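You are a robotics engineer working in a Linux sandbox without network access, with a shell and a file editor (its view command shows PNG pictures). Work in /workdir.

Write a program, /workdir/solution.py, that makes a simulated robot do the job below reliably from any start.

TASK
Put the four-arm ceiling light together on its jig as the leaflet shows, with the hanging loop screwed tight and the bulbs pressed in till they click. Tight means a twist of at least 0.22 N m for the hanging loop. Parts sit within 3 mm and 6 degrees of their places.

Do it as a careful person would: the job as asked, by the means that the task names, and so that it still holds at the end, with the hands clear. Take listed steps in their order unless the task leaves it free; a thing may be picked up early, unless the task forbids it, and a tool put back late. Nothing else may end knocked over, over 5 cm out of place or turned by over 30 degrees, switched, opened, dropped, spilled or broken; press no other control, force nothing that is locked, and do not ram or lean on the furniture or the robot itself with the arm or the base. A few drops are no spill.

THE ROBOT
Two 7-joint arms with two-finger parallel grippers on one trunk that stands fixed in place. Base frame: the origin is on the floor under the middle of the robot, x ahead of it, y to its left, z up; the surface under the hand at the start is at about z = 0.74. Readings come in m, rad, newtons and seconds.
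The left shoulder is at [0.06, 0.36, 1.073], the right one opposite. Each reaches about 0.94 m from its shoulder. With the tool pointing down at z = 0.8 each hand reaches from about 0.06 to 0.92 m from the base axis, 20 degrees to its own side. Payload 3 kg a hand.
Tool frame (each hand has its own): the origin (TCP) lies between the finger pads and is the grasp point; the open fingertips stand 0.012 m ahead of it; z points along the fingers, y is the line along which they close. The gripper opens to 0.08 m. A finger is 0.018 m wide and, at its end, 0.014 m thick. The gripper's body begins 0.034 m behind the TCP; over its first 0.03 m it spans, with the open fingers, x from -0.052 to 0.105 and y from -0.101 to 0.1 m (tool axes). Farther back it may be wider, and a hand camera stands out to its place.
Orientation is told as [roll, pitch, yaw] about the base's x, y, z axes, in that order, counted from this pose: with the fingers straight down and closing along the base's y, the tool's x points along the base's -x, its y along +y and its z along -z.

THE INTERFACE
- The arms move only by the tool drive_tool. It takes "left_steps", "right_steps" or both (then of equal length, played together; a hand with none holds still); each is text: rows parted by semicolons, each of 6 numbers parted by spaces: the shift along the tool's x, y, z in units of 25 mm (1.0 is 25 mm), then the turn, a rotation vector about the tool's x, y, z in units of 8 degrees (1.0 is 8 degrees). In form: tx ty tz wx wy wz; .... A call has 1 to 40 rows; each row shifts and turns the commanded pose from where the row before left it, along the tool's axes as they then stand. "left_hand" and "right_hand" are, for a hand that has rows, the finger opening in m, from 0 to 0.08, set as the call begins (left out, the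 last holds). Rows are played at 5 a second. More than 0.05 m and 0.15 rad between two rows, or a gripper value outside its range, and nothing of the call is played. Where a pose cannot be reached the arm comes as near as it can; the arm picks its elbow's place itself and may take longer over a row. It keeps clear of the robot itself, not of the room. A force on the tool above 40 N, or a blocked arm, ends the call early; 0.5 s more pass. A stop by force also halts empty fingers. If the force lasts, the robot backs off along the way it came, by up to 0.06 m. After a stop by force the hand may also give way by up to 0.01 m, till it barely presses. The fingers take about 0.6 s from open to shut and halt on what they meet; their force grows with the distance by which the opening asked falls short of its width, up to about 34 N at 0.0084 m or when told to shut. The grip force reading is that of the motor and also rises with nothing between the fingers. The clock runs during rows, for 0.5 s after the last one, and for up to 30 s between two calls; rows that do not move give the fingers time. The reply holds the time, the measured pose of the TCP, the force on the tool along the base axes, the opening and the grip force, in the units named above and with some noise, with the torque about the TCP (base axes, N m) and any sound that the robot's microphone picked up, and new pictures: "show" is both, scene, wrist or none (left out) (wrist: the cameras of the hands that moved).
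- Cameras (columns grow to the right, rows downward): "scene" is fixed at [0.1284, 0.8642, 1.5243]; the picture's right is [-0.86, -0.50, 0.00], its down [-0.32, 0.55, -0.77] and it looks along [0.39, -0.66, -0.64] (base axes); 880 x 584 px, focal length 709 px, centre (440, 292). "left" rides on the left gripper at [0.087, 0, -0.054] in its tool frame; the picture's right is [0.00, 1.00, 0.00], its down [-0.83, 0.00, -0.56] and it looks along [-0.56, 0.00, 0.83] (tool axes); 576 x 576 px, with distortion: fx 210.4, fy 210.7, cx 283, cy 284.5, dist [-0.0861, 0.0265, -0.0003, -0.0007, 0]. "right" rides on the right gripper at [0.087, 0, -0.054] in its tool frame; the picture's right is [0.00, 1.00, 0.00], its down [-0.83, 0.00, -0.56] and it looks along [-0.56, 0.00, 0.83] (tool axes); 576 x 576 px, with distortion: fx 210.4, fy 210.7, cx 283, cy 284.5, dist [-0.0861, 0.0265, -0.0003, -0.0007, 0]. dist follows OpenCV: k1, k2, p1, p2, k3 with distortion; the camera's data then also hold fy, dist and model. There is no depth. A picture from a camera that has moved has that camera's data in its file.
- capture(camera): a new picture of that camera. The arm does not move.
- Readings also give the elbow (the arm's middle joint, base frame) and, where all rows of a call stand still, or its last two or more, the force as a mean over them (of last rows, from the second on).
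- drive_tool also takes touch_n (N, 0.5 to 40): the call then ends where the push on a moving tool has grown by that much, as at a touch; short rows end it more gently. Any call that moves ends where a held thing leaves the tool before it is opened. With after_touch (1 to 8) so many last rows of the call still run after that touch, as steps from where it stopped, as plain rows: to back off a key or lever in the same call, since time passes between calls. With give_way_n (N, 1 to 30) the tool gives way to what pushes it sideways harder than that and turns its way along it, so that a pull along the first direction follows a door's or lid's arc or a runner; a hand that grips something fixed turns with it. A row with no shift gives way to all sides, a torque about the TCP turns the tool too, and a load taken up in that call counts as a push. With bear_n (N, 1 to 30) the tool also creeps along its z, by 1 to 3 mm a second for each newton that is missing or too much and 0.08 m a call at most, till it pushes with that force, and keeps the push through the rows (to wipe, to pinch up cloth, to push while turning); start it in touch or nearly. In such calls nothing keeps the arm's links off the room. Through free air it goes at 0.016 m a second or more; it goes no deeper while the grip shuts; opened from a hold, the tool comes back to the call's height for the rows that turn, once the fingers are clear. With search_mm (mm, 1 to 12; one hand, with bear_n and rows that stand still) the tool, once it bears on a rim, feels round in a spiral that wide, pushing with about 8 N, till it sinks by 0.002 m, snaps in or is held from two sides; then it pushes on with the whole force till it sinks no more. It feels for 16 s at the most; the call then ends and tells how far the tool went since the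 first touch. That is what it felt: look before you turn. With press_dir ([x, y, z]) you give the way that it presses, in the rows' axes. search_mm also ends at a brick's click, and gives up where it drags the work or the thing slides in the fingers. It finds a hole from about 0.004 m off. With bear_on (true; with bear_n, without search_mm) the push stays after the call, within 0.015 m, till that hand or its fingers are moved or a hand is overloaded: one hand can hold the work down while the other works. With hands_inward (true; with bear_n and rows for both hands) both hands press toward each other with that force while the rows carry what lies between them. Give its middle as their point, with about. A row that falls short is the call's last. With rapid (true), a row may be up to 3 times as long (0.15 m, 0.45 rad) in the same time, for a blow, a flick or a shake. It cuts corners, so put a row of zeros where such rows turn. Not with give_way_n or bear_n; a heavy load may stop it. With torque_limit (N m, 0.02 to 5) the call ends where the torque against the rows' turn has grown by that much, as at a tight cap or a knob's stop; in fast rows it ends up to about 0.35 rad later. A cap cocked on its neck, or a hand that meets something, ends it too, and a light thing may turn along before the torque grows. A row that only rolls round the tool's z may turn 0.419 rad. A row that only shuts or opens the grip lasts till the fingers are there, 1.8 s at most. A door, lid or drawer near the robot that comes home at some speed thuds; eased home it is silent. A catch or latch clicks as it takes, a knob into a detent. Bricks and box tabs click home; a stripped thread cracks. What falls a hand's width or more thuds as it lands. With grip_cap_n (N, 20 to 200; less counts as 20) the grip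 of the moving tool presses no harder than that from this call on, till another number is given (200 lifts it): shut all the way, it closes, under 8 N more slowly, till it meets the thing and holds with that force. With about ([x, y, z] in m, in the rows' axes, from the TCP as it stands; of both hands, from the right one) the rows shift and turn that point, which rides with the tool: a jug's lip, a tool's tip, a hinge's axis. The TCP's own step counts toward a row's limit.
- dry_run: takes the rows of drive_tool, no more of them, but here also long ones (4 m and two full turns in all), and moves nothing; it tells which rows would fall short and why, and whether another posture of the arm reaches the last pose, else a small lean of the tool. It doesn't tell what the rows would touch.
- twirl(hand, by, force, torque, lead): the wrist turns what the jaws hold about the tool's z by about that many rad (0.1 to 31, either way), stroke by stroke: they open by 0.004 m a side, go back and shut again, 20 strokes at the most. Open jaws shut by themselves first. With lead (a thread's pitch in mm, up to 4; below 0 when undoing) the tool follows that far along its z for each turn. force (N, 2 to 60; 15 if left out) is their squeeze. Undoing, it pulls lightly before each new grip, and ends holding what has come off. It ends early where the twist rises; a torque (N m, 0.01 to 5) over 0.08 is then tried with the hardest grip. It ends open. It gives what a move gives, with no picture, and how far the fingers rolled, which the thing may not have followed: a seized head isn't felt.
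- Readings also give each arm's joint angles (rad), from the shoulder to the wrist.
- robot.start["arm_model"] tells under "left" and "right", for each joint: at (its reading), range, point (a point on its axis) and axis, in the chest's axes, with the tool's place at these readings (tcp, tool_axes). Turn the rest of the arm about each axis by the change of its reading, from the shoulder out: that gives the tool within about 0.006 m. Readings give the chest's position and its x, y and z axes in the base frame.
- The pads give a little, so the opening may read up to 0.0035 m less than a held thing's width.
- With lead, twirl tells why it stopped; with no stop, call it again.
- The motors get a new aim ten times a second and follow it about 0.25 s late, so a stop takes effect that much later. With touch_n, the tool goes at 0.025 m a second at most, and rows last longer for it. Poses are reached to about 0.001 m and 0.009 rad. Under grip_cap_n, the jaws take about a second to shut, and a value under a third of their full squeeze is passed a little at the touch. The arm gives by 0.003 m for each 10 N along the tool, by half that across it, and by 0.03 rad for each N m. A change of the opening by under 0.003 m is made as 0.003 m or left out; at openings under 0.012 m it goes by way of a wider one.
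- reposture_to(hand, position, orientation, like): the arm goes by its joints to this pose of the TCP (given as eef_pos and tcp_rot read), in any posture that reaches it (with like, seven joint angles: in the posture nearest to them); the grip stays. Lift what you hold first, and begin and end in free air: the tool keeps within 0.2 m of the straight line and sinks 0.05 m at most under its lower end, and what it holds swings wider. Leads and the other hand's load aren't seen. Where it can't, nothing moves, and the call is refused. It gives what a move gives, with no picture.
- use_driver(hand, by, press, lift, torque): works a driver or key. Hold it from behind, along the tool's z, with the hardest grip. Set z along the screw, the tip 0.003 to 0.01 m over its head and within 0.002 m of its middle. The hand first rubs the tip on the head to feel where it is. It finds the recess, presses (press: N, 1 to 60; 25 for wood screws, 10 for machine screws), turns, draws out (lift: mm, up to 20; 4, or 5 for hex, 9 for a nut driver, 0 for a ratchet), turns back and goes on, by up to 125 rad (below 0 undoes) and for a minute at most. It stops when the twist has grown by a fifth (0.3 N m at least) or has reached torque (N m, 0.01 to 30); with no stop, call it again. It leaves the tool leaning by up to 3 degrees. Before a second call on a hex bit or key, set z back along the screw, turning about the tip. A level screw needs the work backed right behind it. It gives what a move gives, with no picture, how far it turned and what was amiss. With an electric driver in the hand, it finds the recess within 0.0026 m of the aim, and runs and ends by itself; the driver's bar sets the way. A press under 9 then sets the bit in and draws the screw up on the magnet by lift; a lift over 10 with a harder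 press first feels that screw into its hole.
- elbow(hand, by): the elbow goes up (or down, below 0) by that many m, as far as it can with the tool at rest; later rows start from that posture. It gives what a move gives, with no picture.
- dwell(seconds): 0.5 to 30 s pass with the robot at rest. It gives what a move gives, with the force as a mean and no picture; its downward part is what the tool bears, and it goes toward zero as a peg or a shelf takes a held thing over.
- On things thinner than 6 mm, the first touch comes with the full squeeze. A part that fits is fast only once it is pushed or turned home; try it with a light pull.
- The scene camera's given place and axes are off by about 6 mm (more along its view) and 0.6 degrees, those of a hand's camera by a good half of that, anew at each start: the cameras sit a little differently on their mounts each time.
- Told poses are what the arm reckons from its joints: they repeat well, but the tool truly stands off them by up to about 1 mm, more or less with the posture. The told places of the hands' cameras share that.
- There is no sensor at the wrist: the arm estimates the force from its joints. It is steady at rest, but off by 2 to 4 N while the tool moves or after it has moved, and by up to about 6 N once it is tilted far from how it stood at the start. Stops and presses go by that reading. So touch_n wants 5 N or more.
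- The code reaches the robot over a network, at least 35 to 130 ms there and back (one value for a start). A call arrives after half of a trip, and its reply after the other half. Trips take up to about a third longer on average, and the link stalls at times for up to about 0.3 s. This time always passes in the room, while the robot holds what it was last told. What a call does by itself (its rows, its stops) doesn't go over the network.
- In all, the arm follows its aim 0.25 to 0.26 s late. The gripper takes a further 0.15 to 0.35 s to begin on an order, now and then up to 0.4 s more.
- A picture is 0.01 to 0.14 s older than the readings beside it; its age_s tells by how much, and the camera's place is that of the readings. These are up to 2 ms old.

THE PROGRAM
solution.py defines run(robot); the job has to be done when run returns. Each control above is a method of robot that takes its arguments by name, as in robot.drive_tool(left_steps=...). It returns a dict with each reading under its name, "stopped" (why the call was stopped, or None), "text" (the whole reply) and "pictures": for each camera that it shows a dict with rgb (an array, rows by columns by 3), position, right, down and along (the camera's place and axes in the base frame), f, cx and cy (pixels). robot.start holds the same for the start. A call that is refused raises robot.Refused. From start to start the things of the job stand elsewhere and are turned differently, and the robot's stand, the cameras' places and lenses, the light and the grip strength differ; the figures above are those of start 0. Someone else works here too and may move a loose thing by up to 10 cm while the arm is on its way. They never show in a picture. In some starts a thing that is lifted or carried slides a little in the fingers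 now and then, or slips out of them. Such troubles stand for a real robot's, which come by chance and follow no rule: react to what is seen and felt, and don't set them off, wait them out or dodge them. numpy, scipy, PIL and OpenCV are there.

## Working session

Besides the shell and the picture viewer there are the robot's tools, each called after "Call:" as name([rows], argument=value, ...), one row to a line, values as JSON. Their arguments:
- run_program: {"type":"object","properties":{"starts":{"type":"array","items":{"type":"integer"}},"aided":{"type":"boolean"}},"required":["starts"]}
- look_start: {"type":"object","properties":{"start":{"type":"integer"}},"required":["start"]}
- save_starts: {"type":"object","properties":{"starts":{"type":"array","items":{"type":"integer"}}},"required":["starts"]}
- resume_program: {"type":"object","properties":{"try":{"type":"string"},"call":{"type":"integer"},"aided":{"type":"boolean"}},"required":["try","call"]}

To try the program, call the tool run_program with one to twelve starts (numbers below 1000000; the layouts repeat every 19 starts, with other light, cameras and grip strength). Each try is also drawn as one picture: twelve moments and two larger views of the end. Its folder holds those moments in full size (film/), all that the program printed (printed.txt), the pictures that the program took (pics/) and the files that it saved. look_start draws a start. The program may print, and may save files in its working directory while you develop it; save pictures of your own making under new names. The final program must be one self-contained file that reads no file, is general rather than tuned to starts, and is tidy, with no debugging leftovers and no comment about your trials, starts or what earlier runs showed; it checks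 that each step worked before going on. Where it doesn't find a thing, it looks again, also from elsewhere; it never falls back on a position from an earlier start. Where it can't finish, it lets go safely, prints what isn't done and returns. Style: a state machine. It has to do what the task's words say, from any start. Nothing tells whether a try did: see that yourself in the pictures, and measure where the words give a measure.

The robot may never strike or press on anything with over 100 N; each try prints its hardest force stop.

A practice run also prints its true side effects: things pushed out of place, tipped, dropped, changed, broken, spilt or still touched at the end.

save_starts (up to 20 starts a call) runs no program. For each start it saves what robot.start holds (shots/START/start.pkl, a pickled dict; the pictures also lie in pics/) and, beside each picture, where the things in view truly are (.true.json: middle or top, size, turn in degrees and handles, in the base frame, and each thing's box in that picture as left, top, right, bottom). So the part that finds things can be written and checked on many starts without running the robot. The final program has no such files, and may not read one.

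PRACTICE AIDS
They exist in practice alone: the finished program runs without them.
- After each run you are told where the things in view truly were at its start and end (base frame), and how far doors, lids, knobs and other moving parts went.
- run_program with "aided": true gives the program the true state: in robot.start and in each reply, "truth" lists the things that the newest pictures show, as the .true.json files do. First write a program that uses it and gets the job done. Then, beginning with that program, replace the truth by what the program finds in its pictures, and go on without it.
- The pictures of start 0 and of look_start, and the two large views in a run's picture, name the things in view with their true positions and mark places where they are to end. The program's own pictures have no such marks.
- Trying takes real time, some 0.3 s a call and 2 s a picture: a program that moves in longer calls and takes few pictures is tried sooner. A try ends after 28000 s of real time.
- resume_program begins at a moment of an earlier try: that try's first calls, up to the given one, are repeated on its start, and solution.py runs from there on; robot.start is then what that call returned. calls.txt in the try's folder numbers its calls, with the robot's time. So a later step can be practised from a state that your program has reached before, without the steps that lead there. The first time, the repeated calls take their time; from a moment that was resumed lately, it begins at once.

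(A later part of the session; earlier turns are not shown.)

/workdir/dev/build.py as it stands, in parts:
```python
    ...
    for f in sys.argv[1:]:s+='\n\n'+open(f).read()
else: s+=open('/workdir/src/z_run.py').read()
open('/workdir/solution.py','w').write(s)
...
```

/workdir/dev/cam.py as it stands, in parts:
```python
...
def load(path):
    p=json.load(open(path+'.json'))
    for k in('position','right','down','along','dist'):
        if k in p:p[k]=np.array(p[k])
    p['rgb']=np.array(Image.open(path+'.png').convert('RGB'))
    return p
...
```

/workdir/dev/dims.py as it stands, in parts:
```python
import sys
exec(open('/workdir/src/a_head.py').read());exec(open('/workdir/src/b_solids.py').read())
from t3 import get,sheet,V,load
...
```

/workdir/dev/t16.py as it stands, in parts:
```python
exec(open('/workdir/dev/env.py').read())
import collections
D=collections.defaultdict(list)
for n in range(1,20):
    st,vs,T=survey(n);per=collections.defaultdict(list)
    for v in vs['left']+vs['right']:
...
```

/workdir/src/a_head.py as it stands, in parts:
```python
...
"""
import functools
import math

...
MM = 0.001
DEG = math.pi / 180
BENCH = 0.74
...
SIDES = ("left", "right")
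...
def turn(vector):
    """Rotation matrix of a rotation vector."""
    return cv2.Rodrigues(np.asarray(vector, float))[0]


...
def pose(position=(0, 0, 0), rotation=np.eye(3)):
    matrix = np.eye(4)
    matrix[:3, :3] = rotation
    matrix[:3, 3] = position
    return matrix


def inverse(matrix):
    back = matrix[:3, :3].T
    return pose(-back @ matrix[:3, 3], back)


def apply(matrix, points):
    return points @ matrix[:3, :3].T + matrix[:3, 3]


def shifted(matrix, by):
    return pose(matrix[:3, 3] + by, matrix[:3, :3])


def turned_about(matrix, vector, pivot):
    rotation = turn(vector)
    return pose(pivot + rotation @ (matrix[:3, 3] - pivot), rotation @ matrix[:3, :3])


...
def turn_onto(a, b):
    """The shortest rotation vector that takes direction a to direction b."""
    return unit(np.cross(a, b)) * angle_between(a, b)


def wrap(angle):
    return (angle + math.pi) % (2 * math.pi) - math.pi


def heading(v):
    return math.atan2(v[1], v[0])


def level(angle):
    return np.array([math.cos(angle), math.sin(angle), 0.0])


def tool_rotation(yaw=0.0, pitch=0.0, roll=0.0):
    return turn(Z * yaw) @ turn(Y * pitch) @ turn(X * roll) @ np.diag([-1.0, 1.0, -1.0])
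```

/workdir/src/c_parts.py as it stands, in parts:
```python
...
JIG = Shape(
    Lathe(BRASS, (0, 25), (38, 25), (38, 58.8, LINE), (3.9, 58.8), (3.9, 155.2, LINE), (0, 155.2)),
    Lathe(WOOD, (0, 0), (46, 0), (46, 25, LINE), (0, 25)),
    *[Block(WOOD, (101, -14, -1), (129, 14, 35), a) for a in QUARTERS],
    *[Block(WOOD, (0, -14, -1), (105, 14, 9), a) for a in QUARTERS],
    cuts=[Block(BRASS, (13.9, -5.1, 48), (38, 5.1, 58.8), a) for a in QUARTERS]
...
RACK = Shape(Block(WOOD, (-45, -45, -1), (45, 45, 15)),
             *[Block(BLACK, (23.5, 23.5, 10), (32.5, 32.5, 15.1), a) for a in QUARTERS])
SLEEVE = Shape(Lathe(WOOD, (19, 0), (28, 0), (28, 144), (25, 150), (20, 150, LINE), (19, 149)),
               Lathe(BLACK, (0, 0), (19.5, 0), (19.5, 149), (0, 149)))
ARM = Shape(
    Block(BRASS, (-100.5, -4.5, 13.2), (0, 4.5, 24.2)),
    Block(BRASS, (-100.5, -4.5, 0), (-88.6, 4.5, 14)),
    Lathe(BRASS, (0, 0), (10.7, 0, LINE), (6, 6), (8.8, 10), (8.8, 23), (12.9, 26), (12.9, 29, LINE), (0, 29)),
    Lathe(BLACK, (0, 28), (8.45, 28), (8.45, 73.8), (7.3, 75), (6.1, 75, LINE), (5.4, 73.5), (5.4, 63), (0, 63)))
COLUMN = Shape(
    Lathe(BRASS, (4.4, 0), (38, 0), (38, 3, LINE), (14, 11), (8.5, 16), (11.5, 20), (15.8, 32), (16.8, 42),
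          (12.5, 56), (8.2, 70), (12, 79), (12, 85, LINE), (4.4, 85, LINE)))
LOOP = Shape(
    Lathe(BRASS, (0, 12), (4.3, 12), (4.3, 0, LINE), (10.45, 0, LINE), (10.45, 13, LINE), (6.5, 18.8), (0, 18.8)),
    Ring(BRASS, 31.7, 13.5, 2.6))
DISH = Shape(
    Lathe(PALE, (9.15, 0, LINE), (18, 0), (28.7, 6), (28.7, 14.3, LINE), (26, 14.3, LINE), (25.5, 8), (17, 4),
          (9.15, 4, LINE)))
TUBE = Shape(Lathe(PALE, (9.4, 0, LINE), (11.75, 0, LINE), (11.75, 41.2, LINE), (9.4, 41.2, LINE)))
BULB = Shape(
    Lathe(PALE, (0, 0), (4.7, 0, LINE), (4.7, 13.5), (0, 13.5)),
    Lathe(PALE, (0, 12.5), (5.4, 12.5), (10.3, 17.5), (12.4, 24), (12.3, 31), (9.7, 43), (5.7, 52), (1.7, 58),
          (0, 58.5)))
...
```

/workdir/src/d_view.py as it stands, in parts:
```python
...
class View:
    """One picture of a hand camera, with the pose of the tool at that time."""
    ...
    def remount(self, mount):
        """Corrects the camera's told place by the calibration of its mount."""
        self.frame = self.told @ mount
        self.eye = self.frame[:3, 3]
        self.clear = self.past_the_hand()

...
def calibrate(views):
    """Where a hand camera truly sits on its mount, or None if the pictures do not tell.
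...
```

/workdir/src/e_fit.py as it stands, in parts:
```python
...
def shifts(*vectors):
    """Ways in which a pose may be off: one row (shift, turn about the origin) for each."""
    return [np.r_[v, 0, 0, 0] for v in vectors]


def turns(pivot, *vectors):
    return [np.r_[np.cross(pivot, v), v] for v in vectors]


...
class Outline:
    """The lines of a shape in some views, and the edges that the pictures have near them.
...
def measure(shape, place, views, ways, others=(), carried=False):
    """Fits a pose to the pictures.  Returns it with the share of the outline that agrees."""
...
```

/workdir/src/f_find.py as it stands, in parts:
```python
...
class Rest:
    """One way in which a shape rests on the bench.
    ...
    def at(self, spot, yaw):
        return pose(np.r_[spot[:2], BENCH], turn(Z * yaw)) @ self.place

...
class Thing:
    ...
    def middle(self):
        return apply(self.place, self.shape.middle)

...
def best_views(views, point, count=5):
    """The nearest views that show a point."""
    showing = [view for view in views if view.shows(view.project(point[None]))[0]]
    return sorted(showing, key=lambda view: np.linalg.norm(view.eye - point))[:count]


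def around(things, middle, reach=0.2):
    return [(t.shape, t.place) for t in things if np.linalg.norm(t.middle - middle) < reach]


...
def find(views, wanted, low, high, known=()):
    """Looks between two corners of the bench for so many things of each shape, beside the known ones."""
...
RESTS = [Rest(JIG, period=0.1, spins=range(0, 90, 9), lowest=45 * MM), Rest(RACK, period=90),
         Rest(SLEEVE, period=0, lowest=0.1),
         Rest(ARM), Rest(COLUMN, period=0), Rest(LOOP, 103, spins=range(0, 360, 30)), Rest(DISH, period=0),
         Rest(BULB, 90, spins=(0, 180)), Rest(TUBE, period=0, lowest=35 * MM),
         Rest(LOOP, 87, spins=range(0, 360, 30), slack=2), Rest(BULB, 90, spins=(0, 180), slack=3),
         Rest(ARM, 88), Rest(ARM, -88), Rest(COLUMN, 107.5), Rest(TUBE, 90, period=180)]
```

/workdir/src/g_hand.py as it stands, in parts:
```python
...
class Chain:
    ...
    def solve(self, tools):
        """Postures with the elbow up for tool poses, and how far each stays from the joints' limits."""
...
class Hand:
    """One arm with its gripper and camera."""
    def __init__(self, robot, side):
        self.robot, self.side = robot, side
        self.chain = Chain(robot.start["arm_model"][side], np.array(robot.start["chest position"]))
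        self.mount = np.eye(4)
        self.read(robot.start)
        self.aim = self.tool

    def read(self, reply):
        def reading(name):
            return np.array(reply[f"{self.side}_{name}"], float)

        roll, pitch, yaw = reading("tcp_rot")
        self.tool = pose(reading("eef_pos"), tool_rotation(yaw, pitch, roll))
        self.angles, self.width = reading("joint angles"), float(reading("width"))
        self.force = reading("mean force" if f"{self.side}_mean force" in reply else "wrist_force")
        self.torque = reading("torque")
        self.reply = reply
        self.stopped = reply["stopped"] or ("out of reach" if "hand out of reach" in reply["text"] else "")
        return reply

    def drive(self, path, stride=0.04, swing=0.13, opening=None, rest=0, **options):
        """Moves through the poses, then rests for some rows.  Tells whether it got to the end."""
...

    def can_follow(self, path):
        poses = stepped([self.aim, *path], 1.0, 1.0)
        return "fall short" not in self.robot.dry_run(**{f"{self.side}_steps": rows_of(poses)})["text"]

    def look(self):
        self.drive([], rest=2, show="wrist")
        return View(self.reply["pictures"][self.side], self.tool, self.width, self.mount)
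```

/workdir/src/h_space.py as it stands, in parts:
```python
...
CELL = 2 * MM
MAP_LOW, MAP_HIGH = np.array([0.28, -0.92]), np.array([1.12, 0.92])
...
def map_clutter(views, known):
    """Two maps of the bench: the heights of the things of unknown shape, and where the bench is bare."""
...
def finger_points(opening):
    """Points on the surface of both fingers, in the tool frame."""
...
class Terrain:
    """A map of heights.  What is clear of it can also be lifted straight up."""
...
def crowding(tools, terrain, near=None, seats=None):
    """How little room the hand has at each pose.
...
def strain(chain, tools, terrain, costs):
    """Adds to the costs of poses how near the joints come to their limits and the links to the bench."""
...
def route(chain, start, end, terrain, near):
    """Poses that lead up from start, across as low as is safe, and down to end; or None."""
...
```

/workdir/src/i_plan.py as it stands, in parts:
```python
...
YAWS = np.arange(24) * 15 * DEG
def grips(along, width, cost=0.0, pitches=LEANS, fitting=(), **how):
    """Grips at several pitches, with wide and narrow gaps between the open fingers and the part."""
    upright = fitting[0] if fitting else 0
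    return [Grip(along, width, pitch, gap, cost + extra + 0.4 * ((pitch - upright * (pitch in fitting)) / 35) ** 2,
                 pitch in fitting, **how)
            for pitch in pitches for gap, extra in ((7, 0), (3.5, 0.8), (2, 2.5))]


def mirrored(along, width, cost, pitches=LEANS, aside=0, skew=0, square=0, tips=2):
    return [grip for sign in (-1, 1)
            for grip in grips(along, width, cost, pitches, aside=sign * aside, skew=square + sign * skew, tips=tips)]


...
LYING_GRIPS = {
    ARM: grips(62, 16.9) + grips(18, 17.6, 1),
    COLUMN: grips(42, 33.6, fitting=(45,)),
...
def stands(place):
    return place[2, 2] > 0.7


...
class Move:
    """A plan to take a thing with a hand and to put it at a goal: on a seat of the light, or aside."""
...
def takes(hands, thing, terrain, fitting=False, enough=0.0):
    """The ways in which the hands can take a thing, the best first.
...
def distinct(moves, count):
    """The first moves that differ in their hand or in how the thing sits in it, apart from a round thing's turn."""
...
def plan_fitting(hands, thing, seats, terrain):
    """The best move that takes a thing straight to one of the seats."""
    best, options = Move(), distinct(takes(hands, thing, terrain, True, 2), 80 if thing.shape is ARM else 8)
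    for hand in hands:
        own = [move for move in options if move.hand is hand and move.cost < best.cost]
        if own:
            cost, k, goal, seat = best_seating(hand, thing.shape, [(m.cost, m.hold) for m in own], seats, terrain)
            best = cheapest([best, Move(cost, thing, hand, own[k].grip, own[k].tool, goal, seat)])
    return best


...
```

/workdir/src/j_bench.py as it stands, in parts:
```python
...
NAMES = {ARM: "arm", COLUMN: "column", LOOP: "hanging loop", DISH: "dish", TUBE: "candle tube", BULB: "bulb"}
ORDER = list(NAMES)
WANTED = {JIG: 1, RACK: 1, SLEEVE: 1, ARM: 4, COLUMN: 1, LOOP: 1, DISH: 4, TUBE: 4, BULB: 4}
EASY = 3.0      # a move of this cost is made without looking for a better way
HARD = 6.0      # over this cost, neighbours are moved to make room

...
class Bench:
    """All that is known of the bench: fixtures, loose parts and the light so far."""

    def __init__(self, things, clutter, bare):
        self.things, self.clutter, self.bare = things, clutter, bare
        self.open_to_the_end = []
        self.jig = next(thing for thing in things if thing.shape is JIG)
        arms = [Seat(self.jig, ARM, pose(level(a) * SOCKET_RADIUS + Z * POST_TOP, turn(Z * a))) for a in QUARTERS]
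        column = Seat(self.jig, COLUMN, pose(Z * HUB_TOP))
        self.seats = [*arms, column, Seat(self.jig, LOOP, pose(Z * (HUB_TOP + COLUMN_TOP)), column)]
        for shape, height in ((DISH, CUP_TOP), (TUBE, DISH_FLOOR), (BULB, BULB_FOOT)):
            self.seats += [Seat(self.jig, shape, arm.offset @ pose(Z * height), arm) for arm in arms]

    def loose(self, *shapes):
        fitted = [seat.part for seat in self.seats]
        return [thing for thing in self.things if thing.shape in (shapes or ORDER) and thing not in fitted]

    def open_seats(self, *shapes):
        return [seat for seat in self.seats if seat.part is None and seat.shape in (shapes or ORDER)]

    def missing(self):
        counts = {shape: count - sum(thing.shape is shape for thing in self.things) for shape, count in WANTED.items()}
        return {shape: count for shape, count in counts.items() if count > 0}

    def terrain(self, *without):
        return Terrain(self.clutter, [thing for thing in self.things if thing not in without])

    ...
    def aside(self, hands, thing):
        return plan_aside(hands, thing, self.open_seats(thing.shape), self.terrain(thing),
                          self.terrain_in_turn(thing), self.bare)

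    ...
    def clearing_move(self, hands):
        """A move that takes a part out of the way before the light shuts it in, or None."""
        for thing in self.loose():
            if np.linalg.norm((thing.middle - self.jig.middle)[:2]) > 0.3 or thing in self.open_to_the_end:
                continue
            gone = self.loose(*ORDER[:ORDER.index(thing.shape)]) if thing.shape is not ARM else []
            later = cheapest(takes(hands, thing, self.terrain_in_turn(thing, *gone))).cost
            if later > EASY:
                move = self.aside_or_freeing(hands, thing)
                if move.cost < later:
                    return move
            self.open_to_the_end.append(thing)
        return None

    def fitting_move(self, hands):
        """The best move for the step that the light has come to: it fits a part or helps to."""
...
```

```bash
cd /workdir; python - <<'E'
s=open('/workdir/src/a_head.py').read()
s=s.replace("import functools\n","import collections\nimport enum\nimport functools\n")
s=s.replace('''def tool_rotation(yaw=0.0, pitch=0.0, roll=0.0):
    return turn(Z * yaw) @ turn(Y * pitch) @ turn(X * roll) @ np.diag([-1.0, 1.0, -1.0])
''','''def tool_rotation(yaw=0.0, pitch=0.0, roll=0.0):
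    return turn(Z * yaw) @ turn(Y * pitch) @ turn(X * roll) @ np.diag([-1.0, 1.0, -1.0])


def yaw_of(tool):
    return heading(tool[:3, 1]) - math.pi / 2


def apart(a, b):
    """The distance between two points, seen from above."""
    return np.linalg.norm(a[:2] - b[:2])
''')
open('/workdir/src/a_head.py','w').write(s)
s=open('/workdir/src/i_plan.py').read()
s=s.replace("ARM: grips(62, 16.9) + grips(18, 17.6, 1),","ARM: grips(62, 16.9) + mirrored(62, 24, 2, skew=25),")
s=s.replace('''    best, options = Move(), distinct(takes(hands, thing, terrain, True, 2), 80 if thing.shape is ARM else 8)
''','''    best, options = Move(), takes(hands, thing, terrain, True, 2)
    if thing.shape is ARM:
        for move in options:
            move.cost += 2.5 * (move.hold[0, 0] > 0.55)     # its bar would be hidden behind the fingers
    options = distinct(sorted(options, key=lambda move: move.cost), 80 if thing.shape is ARM else 8)
''')
s+='''

def viewpoints(hands, spot, terrain, count):
    """The hand that can best look at a spot of the bench from several sides, with its poses."""
    tools = np.array([pose(np.r_[spot[:2], BENCH + height] - back * level(yaw), tool_rotation(yaw))
                      for back, height in ((0.04, 0.16), (0.05, 0.23), (0.17, 0.19), (0.28, 0.24)) for yaw in YAWS])
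    eyes = tools[:, :3, 3] + 0.087 * tools[:, :3, 0]
    near = crowding(tools, terrain, finger_points(0.08)) + 6 * np.linalg.norm(eyes - np.r_[spot[:2], BENCH], axis=1)
    choices = []
    for hand in hands:
        costs, chosen, total = strain(hand.chain, tools, terrain, near), [], 0
        for _ in range(count):
            best = costs.argmin()
            chosen, total = chosen + [tools[best]] * int(costs[best] < np.inf), total + min(costs[best], 20)
            costs = costs + 3 * np.exp(-(np.linalg.norm(eyes - eyes[best], axis=1) / 0.12) ** 2)
        order = np.argsort(hand.chain.solve(chosen)[0][:, 6]) if chosen else []
        choices.append((total + 1.5 * hand.parked, hand, [chosen[k] for k in order]))
    return min(choices, key=lambda choice: choice[0])[1:]


def plan_screwing(hands, ring, terrain):
    """The hand that can best turn the loop in half turns, and the yaw at which its strokes end."""
    tools = np.array([pose(ring, tool_rotation(yaw)) for yaw in YAWS])
    choices = []
    for hand in hands:
        costs = strain(hand.chain, tools, terrain, crowding(tools, terrain))
        for k, yaw in enumerate(YAWS):
            choices.append((np.roll(costs, 3 - k)[:17].max(), hand, yaw))
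    return min(choices, key=lambda choice: choice[0])[1:]
'''
open('/workdir/src/i_plan.py','w').write(s)

s=open('/workdir/src/g_hand.py').read()
s=s.replace('''        self.mount = np.eye(4)
        self.read(robot.start)
''','''        self.mount = np.eye(4)
        self.outward = 1 if side == "left" else -1
        self.parking = self.mirrored(0.30, 0.60, 1.15)
        self.read(robot.start)
''')
s=s.replace('''    def read(self, reply):''','''    def mirrored(self, x, y, z, yaw=0, pitch=0):
        """A pose that is told for the left hand (in degrees), for this hand."""
        return pose([x, y * self.outward, z], tool_rotation(yaw * DEG * self.outward, pitch * DEG))

    @property
    def parked(self):
        return apart(self.tool[:3, 3], self.parking[:3, 3]) < 0.03

    def read(self, reply):''')
a=s.index("    def can_follow");b=s.index("    def look")
s=s[:a]+'''    def rise(self, by, **options):
        return self.drive([shifted(self.aim, Z * by)], stride=0.012, **options)

    def lower(self, tool, touch=7):
        """Goes slowly to a pose, or till it touches something.  Tells how far above the pose it is."""
        self.drive([tool], stride=0.004, rest=1, touch_n=touch)
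        return self.tool[2, 3] - tool[2, 3]

    def grip(self, opening):
        self.drive([], rest=1, opening=opening)

    def spin(self, angle, swing, **options):
        """Turns about the tool's own axis."""
        return self.drive([self.aim @ pose(rotation=turn(Z * angle * k / 3)) for k in (1, 2, 3)], swing=swing, **options)

    def straighten(self):
        """Takes up the usual posture, if the arm has left it.  The hand must be in free air."""
        (angles,), (leeway,) = self.chain.solve([self.tool])
        if leeway > 0 and np.abs(angles - self.angles).max() > 0.6:
            try:
                self.read(self.robot.reposture_to(hand=self.side, position=self.tool[:3, 3].tolist(), like=angles.tolist(),
                                                  orientation=list(self.reply[f"{self.side}_tcp_rot"])))
            except self.robot.Refused:
                return
            self.aim = self.tool

'''+s[b:]
open('/workdir/src/g_hand.py','w').write(s)

s=open('/workdir/src/j_bench.py').read()
s=s.replace('''    def terrain(self, *without):''','''    def forget(self, thing):
        self.things.remove(thing)
        for seat in self.seats:
            seat.part = None if seat.part is thing else seat.part

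    def support(self, thing, views, ways):
        """Fits a thing to the views, which moves it only if they show it.  None if it is out of their sight."""
        others = around([other for other in self.things if other is not thing], thing.middle)
        in_sight = Outline(thing.shape, thing.place, views, others).levers
        if len(in_sight) < 25:
            return None
        place, support = measure(thing.shape, thing.place, views, ways, others)
        if support > SHOWN:
            thing.place = place
        return support

    def recheck(self, views, things):
        """Forgets those of the things that are no longer where the views should show them, and returns them."""
        gone = []
        for thing in things:
            near = best_views(views, thing.middle, 3)
            support = self.support(thing, near, thing.rest.ways(thing.place, 2 * MM))
            if support is not None and support < SHOWN:
                gone.append(thing)
        for thing in gone:
            self.forget(thing)
        return gone

    def update(self, views, low, high):
        """Brings what is known between two corners of the bench up to date."""
        movable = self.loose(*ORDER, RACK, SLEEVE)
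        self.recheck(views, [thing for thing in movable if np.all((low < thing.middle[:2]) & (thing.middle[:2] < high))])
        self.things += find(views, self.missing(), low, high, self.things)

    def terrain(self, *without):''')
s=s.replace("HARD = 6.0 ","SHOWN = 0.33    # the share of its outline by which a thing is seen to be where it was\nHARD = 6.0 ")
s=s.replace("np.linalg.norm((thing.middle - self.jig.middle)[:2]) > 0.3","apart(thing.middle, self.jig.middle) > 0.3")
open('/workdir/src/j_bench.py','w').write(s)
E
cat > src/z_run.py <<'E'


# ------------------------------------------------------- the state machine

class State(enum.Enum):
    SURVEY = "look over the whole bench"
    SEARCH = "look round one spot for what has moved or fallen"
    CHOOSE = "plan the next move"
    APPROACH = "go over a part and measure it"
    GRASP = "take it"
    CARRY = "bring it over its goal"
    SET_DOWN = "put it on the bench"
    INSERT = "line it up and lower it onto its seat"
    PRESS = "press a bulb till it clicks"
    RELEASE = "let go and see that it sits"
    SCREW = "run the loop down its thread"
    TIGHTEN = "tighten it"
    INSPECT = "look the finished light over"
    FINISH = "clear the hands and report"
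    DONE = "done"


# Poses of the left hand (x, y, z, yaw, pitch) from which the bench is looked over, and those of a second look.
SURVEYS = [[(0.45, 0.52, 1.04, 0, 0), (0.58, 0.68, 1.06, 0, 0), (0.70, 0.50, 1.03, -80, 0), (0.70, 0.32, 1.03, -160, 0),
            (0.66, 0.10, 1.03, 70, 0), (0.76, 0.32, 1.04, 0, -15), (0.50, 0.20, 0.98, 0, -30), (0.48, 0.14, 1.0, 0, 10)],
           [(0.42, 0.62, 1.0, -30, 0), (0.62, 0.56, 1.03, -130, 0), (0.74, 0.42, 1.04, -40, 0), (0.72, 0.16, 1.03, -90, 0),
            (0.56, 0.24, 1.0, -170, 0), (0.62, 0.02, 1.03, 0, 0), (0.50, 0.30, 1.0, 80, 0), (0.40, 0.30, 1.0, 0, 0)]]
BENCH_LOW, BENCH_HIGH = np.array([0.30, -0.82]), np.array([1.0, 0.68])
HOVER = 0.07        # the height from which a part is measured before it is taken
ENTRY = {ARM: 24 * MM, COLUMN: 96 * MM, LOOP: 11 * MM, DISH: 46 * MM, TUBE: 42 * MM, BULB: 10.5 * MM}   # over the seat
THREAD = 6.5 * MM   # how far over its seat the loop rests before it is screwed down
TIGHT = 0.42        # N m, with room for the error of the reading


def unseen_terrain():
    """What is kept clear of before the bench has been seen."""
    ahead = np.arange(MAP_LOW[0], MAP_HIGH[0] - CELL / 2, CELL)
    heights = np.interp(ahead, [0.58, 0.64, 0.82, 0.88], [0.16, 0.25, 0.25, 0.28])
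    return Terrain(np.repeat(heights[:, None], round((MAP_HIGH[1] - MAP_LOW[1]) / CELL), 1), [])


class Job:
    """Each state is a method that returns the next state."""

    def __init__(self, robot):
        self.hands = [Hand(robot, side) for side in SIDES]
        self.bench = None
        self.calibrated = set()
        self.move = None        # the move under way
        self.hold = None        # the pose of the held part in the tool frame
        self.held_width = 0.0
        self.spot = None        # where to search
        self.screwer = None
        self.tight = False
        self.unclicked = set()  # seats whose bulb was not heard to click
        self.counts = collections.Counter()

    def run(self):
        state = State.SURVEY
        while state is not State.DONE:
            self.counts[state] += 1
            state = getattr(self, state.name.lower())()

    # ---- moving

    def terrain(self):
        if self.bench is None:
            return unseen_terrain()
        return self.bench.terrain(*[self.move.thing] * (self.hold is not None))

    def follow_route(self, hand, end, opening=None):
        near = finger_points(round(max(opening or 0, hand.width), 3))
        laden = self.hold is not None and hand is self.move.hand
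        if laden:
            near = np.vstack([near, apply(self.hold, self.move.thing.shape.points[::2])])
        path = route(hand.chain, hand.aim, end, self.terrain(), near)
        return path is not None and hand.drive(path, stride=0.025 if laden else 0.04, opening=opening)

    def park(self, hand):
        if not hand.parked:
            self.follow_route(hand, hand.parking)
            hand.straighten()

    def travel(self, hand, end, opening=None):
        """Takes a hand to a pose by a safe route, while the other one waits aside."""
        for other in self.hands:
            if other is not hand:
                self.park(other)
        return self.follow_route(hand, end, opening)

    def views_from(self, hand, tools):
        return [hand.look() for tool in tools if self.travel(hand, tool, 0.08)]

    def still_holds(self):
        return self.move.hand.width > 0.5 * self.held_width

    def dropped(self):
        """Sets off the search for a part that has left the fingers."""
        hand, thing = self.move.hand, self.move.thing
        self.spot, self.hold = apply(hand.tool @ self.hold, thing.shape.middle), None
        print(f"The {NAMES[thing.shape]} slipped out of the fingers.")
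        self.bench.forget(thing)
        hand.rise(0.04)
        return State.SEARCH

    def abandoned(self):
        """Gives up a way of taking a part, before it is lifted."""
        self.move.thing.failures.append(self.move.tool)
        return State.CHOOSE

    def put_back(self):
        """Gives up a move with the part in the fingers: it returns to where it lay."""
        self.move.thing.failures.append(self.move.tool)
        self.move.goal, self.move.seat = self.move.thing.place, None
        return State.CARRY

    # ---- looking

    def survey(self):
        views = []
        for poses in SURVEYS:
            for hand in sorted(self.hands, key=lambda hand: hand.parked):
                own = self.views_from(hand, [hand.mirrored(*spot) for spot in poses])
                if hand not in self.calibrated and (mount := calibrate(own)) is not None:
                    hand.mount = mount
                    self.calibrated.add(hand)
                views += own
            for view in views:
                view.remount(next(hand.mount for hand in self.hands if hand.side == view.side))
            if self.bench is None:
                things = find(views, WANTED, BENCH_LOW, BENCH_HIGH)
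                if not any(thing.shape is JIG for thing in things):
                    continue
                self.bench = Bench(things)
            else:
                self.bench.update(views, BENCH_LOW, BENCH_HIGH)
            self.bench.clutter, self.bench.bare = map_clutter(views, self.bench.things)
            if len(self.calibrated) == 2 and not self.bench.missing_parts():
                break
        return State.CHOOSE if self.bench else State.FINISH

    def search(self):
        views = []
        for count, reach in ((3, 0.17), (6, 0.3)):
            hand, tools = viewpoints(self.hands, self.spot, self.terrain(), count)
            views += self.views_from(hand, [tool for tool in tools if all(np.abs(tool - v.tool).max() > 0.02 for v in views)])
            low, high = np.maximum(self.spot[:2] - reach, BENCH_LOW), np.minimum(self.spot[:2] + reach, BENCH_HIGH)
            self.bench.update(views, low, high)
            if not self.bench.missing_parts():
                return State.CHOOSE
        return State.SURVEY if self.counts[State.SURVEY] < 5 else State.CHOOSE

    def choose(self):
        seats = self.bench.open_seats()
        if not self.tight and (not seats or ORDER.index(seats[0].shape) > ORDER.index(LOOP)):
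            return State.SCREW if self.counts[State.SCREW] < 4 else State.FINISH
        if not seats:
            return State.INSPECT
        if self.counts[State.CHOOSE] > 90:
            return State.FINISH
        self.move = self.bench.clearing_move(self.hands) or self.bench.fitting_move(self.hands)
        if self.move.thing is None:
            self.counts["no move"] += 1
            return State.SURVEY if self.counts["no move"] < 2 else State.FINISH
        return State.APPROACH

    # ---- taking a part

    def approach(self):
        move = self.move
        hand, thing, planned = move.hand, move.thing, move.thing.place
        if not self.travel(hand, shifted(move.tool, Z * HOVER), move.grip.opening):
            self.park(hand)
            return self.abandoned()
        view = hand.look()
        near = [other for other in self.bench.loose() if other is not thing and apart(other.middle, thing.middle) < 0.1]
        support = self.bench.support(thing, [view], thing.rest.ways(planned, 3 * MM))
        if support is None or support < SHOWN or self.bench.recheck([view], near):
            self.spot = thing.middle
            thing.failures += [move.tool] * (support is None or support < SHOWN)
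            return State.SEARCH
        axis = 0 if stands(planned) else 2
        swung = wrap(heading(thing.place[:3, axis]) - heading(planned[:3, axis]))
        if apart(thing.middle, apply(planned, thing.shape.middle)) > 5 * MM or abs(swung) > 10 * DEG:
            return State.CHOOSE
        move.tool = move.grip.tool(thing.place, yaw_of(move.tool) + swung)
        return State.GRASP

    def grasp(self):
        move = self.move
        hand, grip = move.hand, move.grip
        hand.drive([shifted(move.tool, Z * (HOVER - 0.012))], stride=0.012)
        reached = hand.lower(move.tool) < 3 * MM
        if reached:
            hand.grip(0)
        exact = not (grip.aside or grip.skew)
        if not reached or hand.width < 1.5 * MM or exact and abs(hand.width - grip.width + MM) > 3 * MM:
            hand.grip(grip.opening)
            hand.rise(HOVER)
            return self.abandoned()
        self.hold, self.held_width = inverse(hand.tool) @ move.thing.place, hand.width
        if exact:
            self.hold[1, 3] -= apply(self.hold, Z * grip.along)[1]
        hand.rise(0.035 if move.thing.place[2, 3] < BENCH + 0.03 else 0.06, rest=1)
        return State.CARRY if self.still_holds() else self.dropped()

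    def carry(self):
        move = self.move
        above = ENTRY[move.thing.shape] + 0.018 if move.seat else 0.03
        end = shifted(move.goal @ inverse(self.hold), Z * above)
        arrived = self.travel(move.hand, end)
        if not arrived:
            move.hand.drive([], rest=2)
            arrived = self.still_holds() and self.travel(move.hand, end)
        if not self.still_holds():
            return self.dropped()
        if arrived:
            return State.INSERT if move.seat else State.SET_DOWN
        return self.put_back() if move.goal is not move.thing.place else State.FINISH

    def measure_hold(self, view):
        """Measures how the part sits in the fingers.  Tells whether the view shows it there."""
        shape = self.move.thing.shape
        for off in (1, 4):
            ways = shifts(X * off * MM, Y * 0.4 * MM, Z * off * MM) + turns(np.zeros(3), Y * off * 2.5 * DEG, X * 0.6 * DEG)
            ways += turns(self.hold[:3, 3], self.hold[:3, 2] * off * 1.5 * DEG) if shape in (ARM, LOOP) else []
            hold, support = measure(shape, self.hold, [view], ways, carried=True)
            if support > SHOWN:
                self.hold = hold
                return True
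        return False

    def tool_for(self, goal):
        """The pose of the tool that puts the held part upright at a goal."""
        if self.move.thing.shape is ARM:
            return goal @ inverse(self.hold)
        tool = self.move.hand.tool
        part = tool @ self.hold
        return shifted(turned_about(tool, turn_onto(part[:3, 2], Z), part[:3, 3]), goal[:3, 3] - part[:3, 3])

    # ---- putting it down

    def set_down(self):
        move = self.move
        hand, thing = move.hand, move.thing
        tool = move.goal @ inverse(self.hold)
        if stands(move.goal) and not move.grip.aside and self.measure_hold(hand.look()):
            tool = self.tool_for(move.goal)
            hand.drive([shifted(tool, Z * 0.025)], stride=0.012)
        hand.lower(shifted(tool, -Z * 4 * MM), touch=5)
        if not self.still_holds():
            return self.dropped()
        place = hand.tool @ self.hold
        hand.grip(min(hand.width + 16 * MM, 0.08))
        self.hold = None
        hand.rise(HOVER)
        thing.rest, thing.place = resting(thing.shape, place)
        thing.failures = thing.failures if move.goal is thing.place else []
        thing.set_aside += 1
        support = self.bench.support(thing, [hand.look()], thing.rest.ways(thing.place, 5 * MM))
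        self.spot = thing.middle
        return State.CHOOSE if support is not None and support > SHOWN else State.SEARCH

    def measure_seat(self, seat, views, others):
        """Where the views show a seat to be, by the jig or the part under it; or None."""
        base = seat.under.part if seat.under else self.bench.jig
        nominal = seat.under.place if seat.under else base.place
        ways = shifts(X * MM, Y * MM, Z * 0.3 * MM) + turns(self.bench.jig.middle, Z * 0.4 * DEG)
        others = others + around([thing for thing in self.bench.things if thing not in (base, seat.part, self.move.thing)],
                                 seat.place[:3, 3])
        place, support = measure(base.shape, nominal, views, ways, others)
        return place @ inverse(nominal) @ seat.place if support > SHOWN else None

    def line_up(self):
        """Brings the held part just over its entry.  Returns the pose of the tool with the part on its seat."""
        move = self.move
        hand, shape, tool = move.hand, move.thing.shape, None
        for above in (7 * MM, 4 * MM, 4 * MM):
            view = hand.look()
            if not self.still_holds() or not self.measure_hold(view):
                return None
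            goal = self.measure_seat(move.seat, [view], [(shape, view.tool @ self.hold)])
            move.goal = move.goal if goal is None else pose(goal[:3, 3], (goal if shape is ARM else move.goal)[:3, :3])
            before, tool = tool, self.tool_for(move.goal)
            over = shifted(tool, Z * (ENTRY[shape] + above))
            if apart(over[:3, 3], hand.tool[:3, 3]) > 2 * MM or over[2, 3] > hand.tool[2, 3]:
                hand.drive([pose(np.r_[over[:2, 3], max(over[2, 3], hand.aim[2, 3])], over[:3, :3])], stride=0.006)
            hand.lower(over)
            if before is not None and np.linalg.norm((tool - before)[:3, 3]) < 1.5 * MM:
                break
        return tool

    def insert(self):
        move = self.move
        hand, shape = move.hand, move.thing.shape
        seated = (THREAD if shape is LOOP else 0) + 2.5 * MM
        for _ in range(3):
            tool = self.line_up()
            if tool is None:
                break
            bottom = shifted(tool, -Z * 4 * MM)
            gap = hand.lower(bottom) - 4 * MM
            if gap > max(ENTRY[shape] - 5 * MM, seated) and self.still_holds():
                hand.drive([], rest=2, bear_n=8, search_mm=4, press_dir=(-Z @ hand.tool[:3, :3]).tolist())
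                hand.aim = hand.tool
                bottom = pose(np.r_[hand.tool[:2, 3], bottom[2, 3]], bottom[:3, :3])
            if gap > seated and self.still_holds():
                gap = hand.lower(bottom, touch=10) - 4 * MM
            if not self.still_holds():
                return State.RELEASE
            if gap < max(ENTRY[shape] - 10 * MM, seated):
                return State.PRESS if shape is BULB else State.RELEASE
            hand.rise(ENTRY[shape] + 0.012 - gap)
        return self.put_back() if self.still_holds() else self.dropped()

    def push_for_click(self, hand, travel):
        """Pushes down in short steps till a click is heard or the force is all that a bulb needs."""
        for _ in range(round(travel / (2 * MM))):
            hand.drive([shifted(hand.aim, -Z * 2 * MM)], stride=0.002, rest=2)
            if hand.heard_click or hand.stopped or hand.force[2] > 35:
                break
        hand.drive([hand.tool], stride=0.004)
        return hand.heard_click

    def press(self):
        self.unclicked.discard(self.move.seat)
        if not self.push_for_click(self.move.hand, 0.022):
            self.unclicked.add(self.move.seat)
        return State.RELEASE

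    def release(self):
        move = self.move
        hand, thing, seat = move.hand, move.thing, move.seat
        place, self.hold = hand.tool @ self.hold, None
        hand.grip(move.grip.opening)
        hand.rise(0.045)
        view = hand.look()
        goal = self.measure_seat(seat, [view], [(thing.shape, seat.place)])
        goal = shifted(move.goal if goal is None else goal, Z * THREAD * (thing.shape is LOOP))
        thing.place = goal if thing.shape is ARM else pose(goal[:3, 3], turn(Z * heading(place[:3, 0])))
        thing.rest, seat.part = UPRIGHT[thing.shape], thing
        ways = shifts(X * 0.6 * MM, Y * 0.6 * MM, Z * 2 * MM) + turns(goal[:3, 3], X * DEG, Y * DEG)
        ways += turns(goal[:3, 3], Z * (8 if thing.shape is LOOP else 0.5) * DEG)
        support = self.bench.support(thing, [view], ways)
        if support is not None and support > SHOWN and np.linalg.norm((thing.place - goal)[:3, 3]) < 3 * MM:
            return State.CHOOSE
        print(f"The {NAMES[thing.shape]} does not sit on its seat.")
        self.spot = thing.middle
        self.bench.forget(thing)
        return State.SEARCH

    # ---- the hanging loop

    def screw(self):
        loop = next(seat.part for seat in self.bench.seats if seat.shape is LOOP)
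        ring = np.r_[self.bench.jig.place[:2, 3], loop.place[2, 3] + 31.7 * MM + 13 * MM]
        hand, last = plan_screwing(self.hands, ring, self.bench.terrain(loop))
        self.screwer = hand

        def over_ring():
            ahead = (heading(loop.place[:3, 0]) - last) % math.pi
            return ahead, pose(np.r_[loop.place[:2, 3], ring[2]], tool_rotation(last + ahead))

        if not self.travel(hand, shifted(over_ring()[1], Z * 0.05), 0.046):
            return State.CHOOSE
        ways = shifts(X * MM, Y * MM, Z * MM) + turns(loop.place[:3, 3], Z * 8 * DEG)
        self.bench.support(loop, [hand.look()], ways)
        ahead, tool = over_ring()
        hand.spin(wrap(yaw_of(hand.aim) - last - math.pi / 2) + math.pi / 2 - ahead, 0.3)
        hand.drive([shifted(tool, Z * 0.03)], stride=0.012)
        hand.lower(tool)
        for stroke in range(22):
            hand.grip(0)
            if not 2.5 * MM < hand.width < 8 * MM:
                break
            if not self.stroke(hand, ahead):
                return State.TIGHTEN
            hand.grip(0.046)
            hand.spin(-math.pi, 0.4)
            ahead, sunk = math.pi, min(0.5 * MM * (stroke + 1), THREAD)
            hand.drive([pose(tool[:3, 3] - Z * sunk, tool_rotation(last + math.pi))], stride=0.004)
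        hand.grip(0.046)
        hand.rise(0.05)
        return State.CHOOSE

    def stroke(self, hand, angle):
        """Turns the loop on by an angle.  Tells whether it still runs freely."""
        for _ in range(4):
            before, idle = hand.angles[6], hand.torque[2]
            if hand.spin(angle, 0.2, torque_limit=0.28):
                return True
            hand.drive([], rest=2)
            if abs(hand.torque[2] - idle) > 0.17:
                break
            angle -= abs(hand.angles[6] - before)
        return False

    def tighten(self):
        hand = self.screwer
        seat = next(seat for seat in self.bench.seats if seat.shape is LOOP)
        loop, twist = seat.part, 0.0
        for _ in range(16):
            hand.drive([], rest=3)
            twist = hand.torque[2]
            if abs(twist) > TIGHT + 0.1 or hand.width > 9 * MM:
                break
            hand.spin(0.04, 0.02)
        loop.place = pose(np.r_[loop.place[:2, 3], seat.place[2, 3]], turn(Z * yaw_of(hand.tool)))
        hand.drive([], rest=4, opening=0.046)
        twist -= hand.torque[2]
        hand.rise(0.045)
        ways = shifts(X * 0.5 * MM, Y * 0.5 * MM, Z * 3 * MM) + turns(loop.place[:3, 3], Z * 8 * DEG)
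        self.bench.support(loop, [hand.look()], ways)
        self.tight = abs(twist) > 0.32 and loop.place[2, 3] - seat.place[2, 3] < 2.5 * MM
        return State.CHOOSE

    # ---- the end

    def inspect(self):
        return State.FINISH

    def finish(self):
        if self.hold is not None:
            self.move.hand.grip(self.move.grip.opening)
            self.hold = None
        for hand in self.hands:
            self.park(hand)
        if self.bench is None:
            print("Not done: the jig was not found, so nothing was put together.")
            return State.DONE
        undone = [f"{count} x {NAMES[shape]} not fitted"
                  for shape, count in collections.Counter(seat.shape for seat in self.bench.open_seats()).items()]
        undone += ["the hanging loop is not tight"] * (not self.tight)
        undone += [f"{len(self.unclicked)} x bulb not heard to click"] * bool(self.unclicked)
        print("Not done: " + "; ".join(undone) + "." if undone else "The light is put together.")
        return State.DONE


def run(robot):
    Job(robot).run()
E
python - <<'E'
s=open('/workdir/src/j_bench.py').read()
s=s.replace('''    def __init__(self, things, clutter, bare):
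        self.things, self.clutter, self.bare = things, clutter, bare
''','''    def __init__(self, things, clutter=None, bare=None):
        self.things, self.clutter, self.bare = things, clutter, bare
''')
s=s.replace('''    def forget(self, thing):''','''    def missing_parts(self):
        return [shape for shape in self.missing() if shape in ORDER]

    def forget(self, thing):''')
open('/workdir/src/j_bench.py','w').write(s)
s=open('/workdir/src/f_find.py').read()
s+='''UPRIGHT = {shape: Rest(shape, period=360 * (shape in (ARM, LOOP))) for shape in (ARM, COLUMN, LOOP, DISH, TUBE, BULB)}


def resting(shape, place):
    """The rest and pose into which a shape settles when it is let go on the bench at about this pose."""
    rest = max((rest for rest in RESTS if rest.shape is shape and rest.slack <= 1),
               key=lambda rest: 2 * rest.place[2, 2] * place[2, 2] + (shape is ARM) * rest.place[2, 1] * place[2, 1]
               - rest.place[2, 2] ** 2)
    axis = 0 if rest.place[2, 2] > 0.7 else 2
    return rest, rest.at(apply(place, shape.middle), heading(place[:3, axis]) - heading(rest.place[:3, axis]))
'''
open('/workdir/src/f_find.py','w').write(s)
s=open('/workdir/src/g_hand.py').read()
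s=s.replace('''        self.reply = reply
''','''        self.reply = reply
        self.heard_click = self.heard_click or "heard: snap" in reply["text"]
''').replace("        self.mount = np.eye(4)\n","        self.mount = np.eye(4)\n        self.heard_click = False\n")
s=s.replace('''        return View(self.reply["pictures"][self.side], self.tool, self.width, self.mount)''','''        view = View(self.reply["pictures"][self.side], self.tool, self.width, self.mount)
        view.side = self.side
        return view''')
open('/workdir/src/g_hand.py','w').write(s)
s=open('/workdir/src/z_run.py').read()
s=s.replace('''        for _ in range(round(travel / (2 * MM))):''','''        hand.heard_click = False
        for _ in range(round(travel / (2 * MM))):''')
open('/workdir/src/z_run.py','w').write(s)
E
grep -n -i -E "hear|sound" runs/022_start0/printed.txt runs/022_start0/calls.txt | cut -c1-400 | head; head -5 runs/022_start0/calls.txt | cut -c1-300; ls runs/022_start0 runs/022_start0/pics | head -30; python -c "
import pickle,glob
st,o=pickle.load(open(glob.glob('/workdir/runs/005_start1/survey.pkl')[0],'rb'));print(o[0]['truth'][:3]);print(o[0]['text'])"; df -h /workdir | tail -1; du -sh runs; python --version
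```

```text
runs/022_start0/printed.txt:8:z-25 [  0.68  -0.25 -11.  ] t 494.9 [617.8 214.2 863.8] [  2.  -49.  -41.6] F [-4.78 -0.06 30.32] T [-0.2  -0.1   0.15] w 23.1 34.7 err [ 0.68 -0.25 14.  ] [-0.47 -1.03 -0.11] ['heard: snap']
1 3.8 s drive_tool
2 5.8 s drive_tool
3 6.8 s drive_tool
4 9.9 s drive_tool
5 10.9 s drive_tool
runs/022_start0:
calls.txt
film
film.png
pics
printed.txt
saved.pkl
solution.py

runs/022_start0/pics:
328_left.json
328_left.png
338_left.json
338_left.png
342_left.json
342_left.png
344_left.json
344_left.png
[{'name': 'light arm', 'centre': [0.659, 0.405, 0.777], 'size': [0.114, 0.026, 0.075], 'yaw': -70.0, 'tilt': 0, 'foot_top_z': [0.74, 0.815]}, {'name': 'glass dish', 'centre': [0.874, -0.3, 0.747], 'size': [0.058, 0.058, 0.014], 'yaw': 152.0, 'tilt': 0, 'foot_top_z': [0.74, 0.754]}, {'name': 'candle tube', 'centre': [0.525, -0.041, 0.76], 'size': [0.024, 0.024, 0.041], 'yaw': -148.0, 'tilt': 0, 'foot_top_z': [0.74, 0.781]}]
time: 5.4
left_eef_pos: [0.4494, 0.5207, 1.0404]
left_tcp_rot: [0.0, 0.0, 0.0]
left_wrist_force: [1.6, -1.1, -2.1]
left_mean force: [0.98, -0.74, -2.4]
left_torque: [0.15, 0.22, 0.0]
left_width: 0.0799
left_gripper_force: 0.1
left_joint angles: [-0.126, -0.358, -0.257, 2.522, -0.108, 0.97, -0.305]
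left_elbow: [0.0219, 0.3761, 1.3969]
right_eef_pos: [0.3489, -0.5, 1.1195]
right_tcp_rot: [0.003, 0.0, 0.0]
right_wrist_force: [-1.8, 1.3, -0.5]
right_mean force: [-1.64, 0.84, -0.3]
right_torque: [-0.08, -0.34, 0.0]
right_width: 0.0799
right_gripper_force: 0.0
right_joint angles: [-0.143, -0.787, -0.253, 2.62, -0.182, 1.297, -0.274]
right_elbow: [-0.1081, -0.356, 1.353]
left joints allow a turn about the tool's z of: [4.014, -2.618]
chest position: [-0.0001, -0.0001, 1.0731]
chest axes: [[1.0, 0.0, 0.0], [0.0, 1.0, 0.0], [0.0, 0.0, 1.0]]
/dev/vda        252G  2.3G   79G   3% /
749M	runs
Python 3.13.15
```

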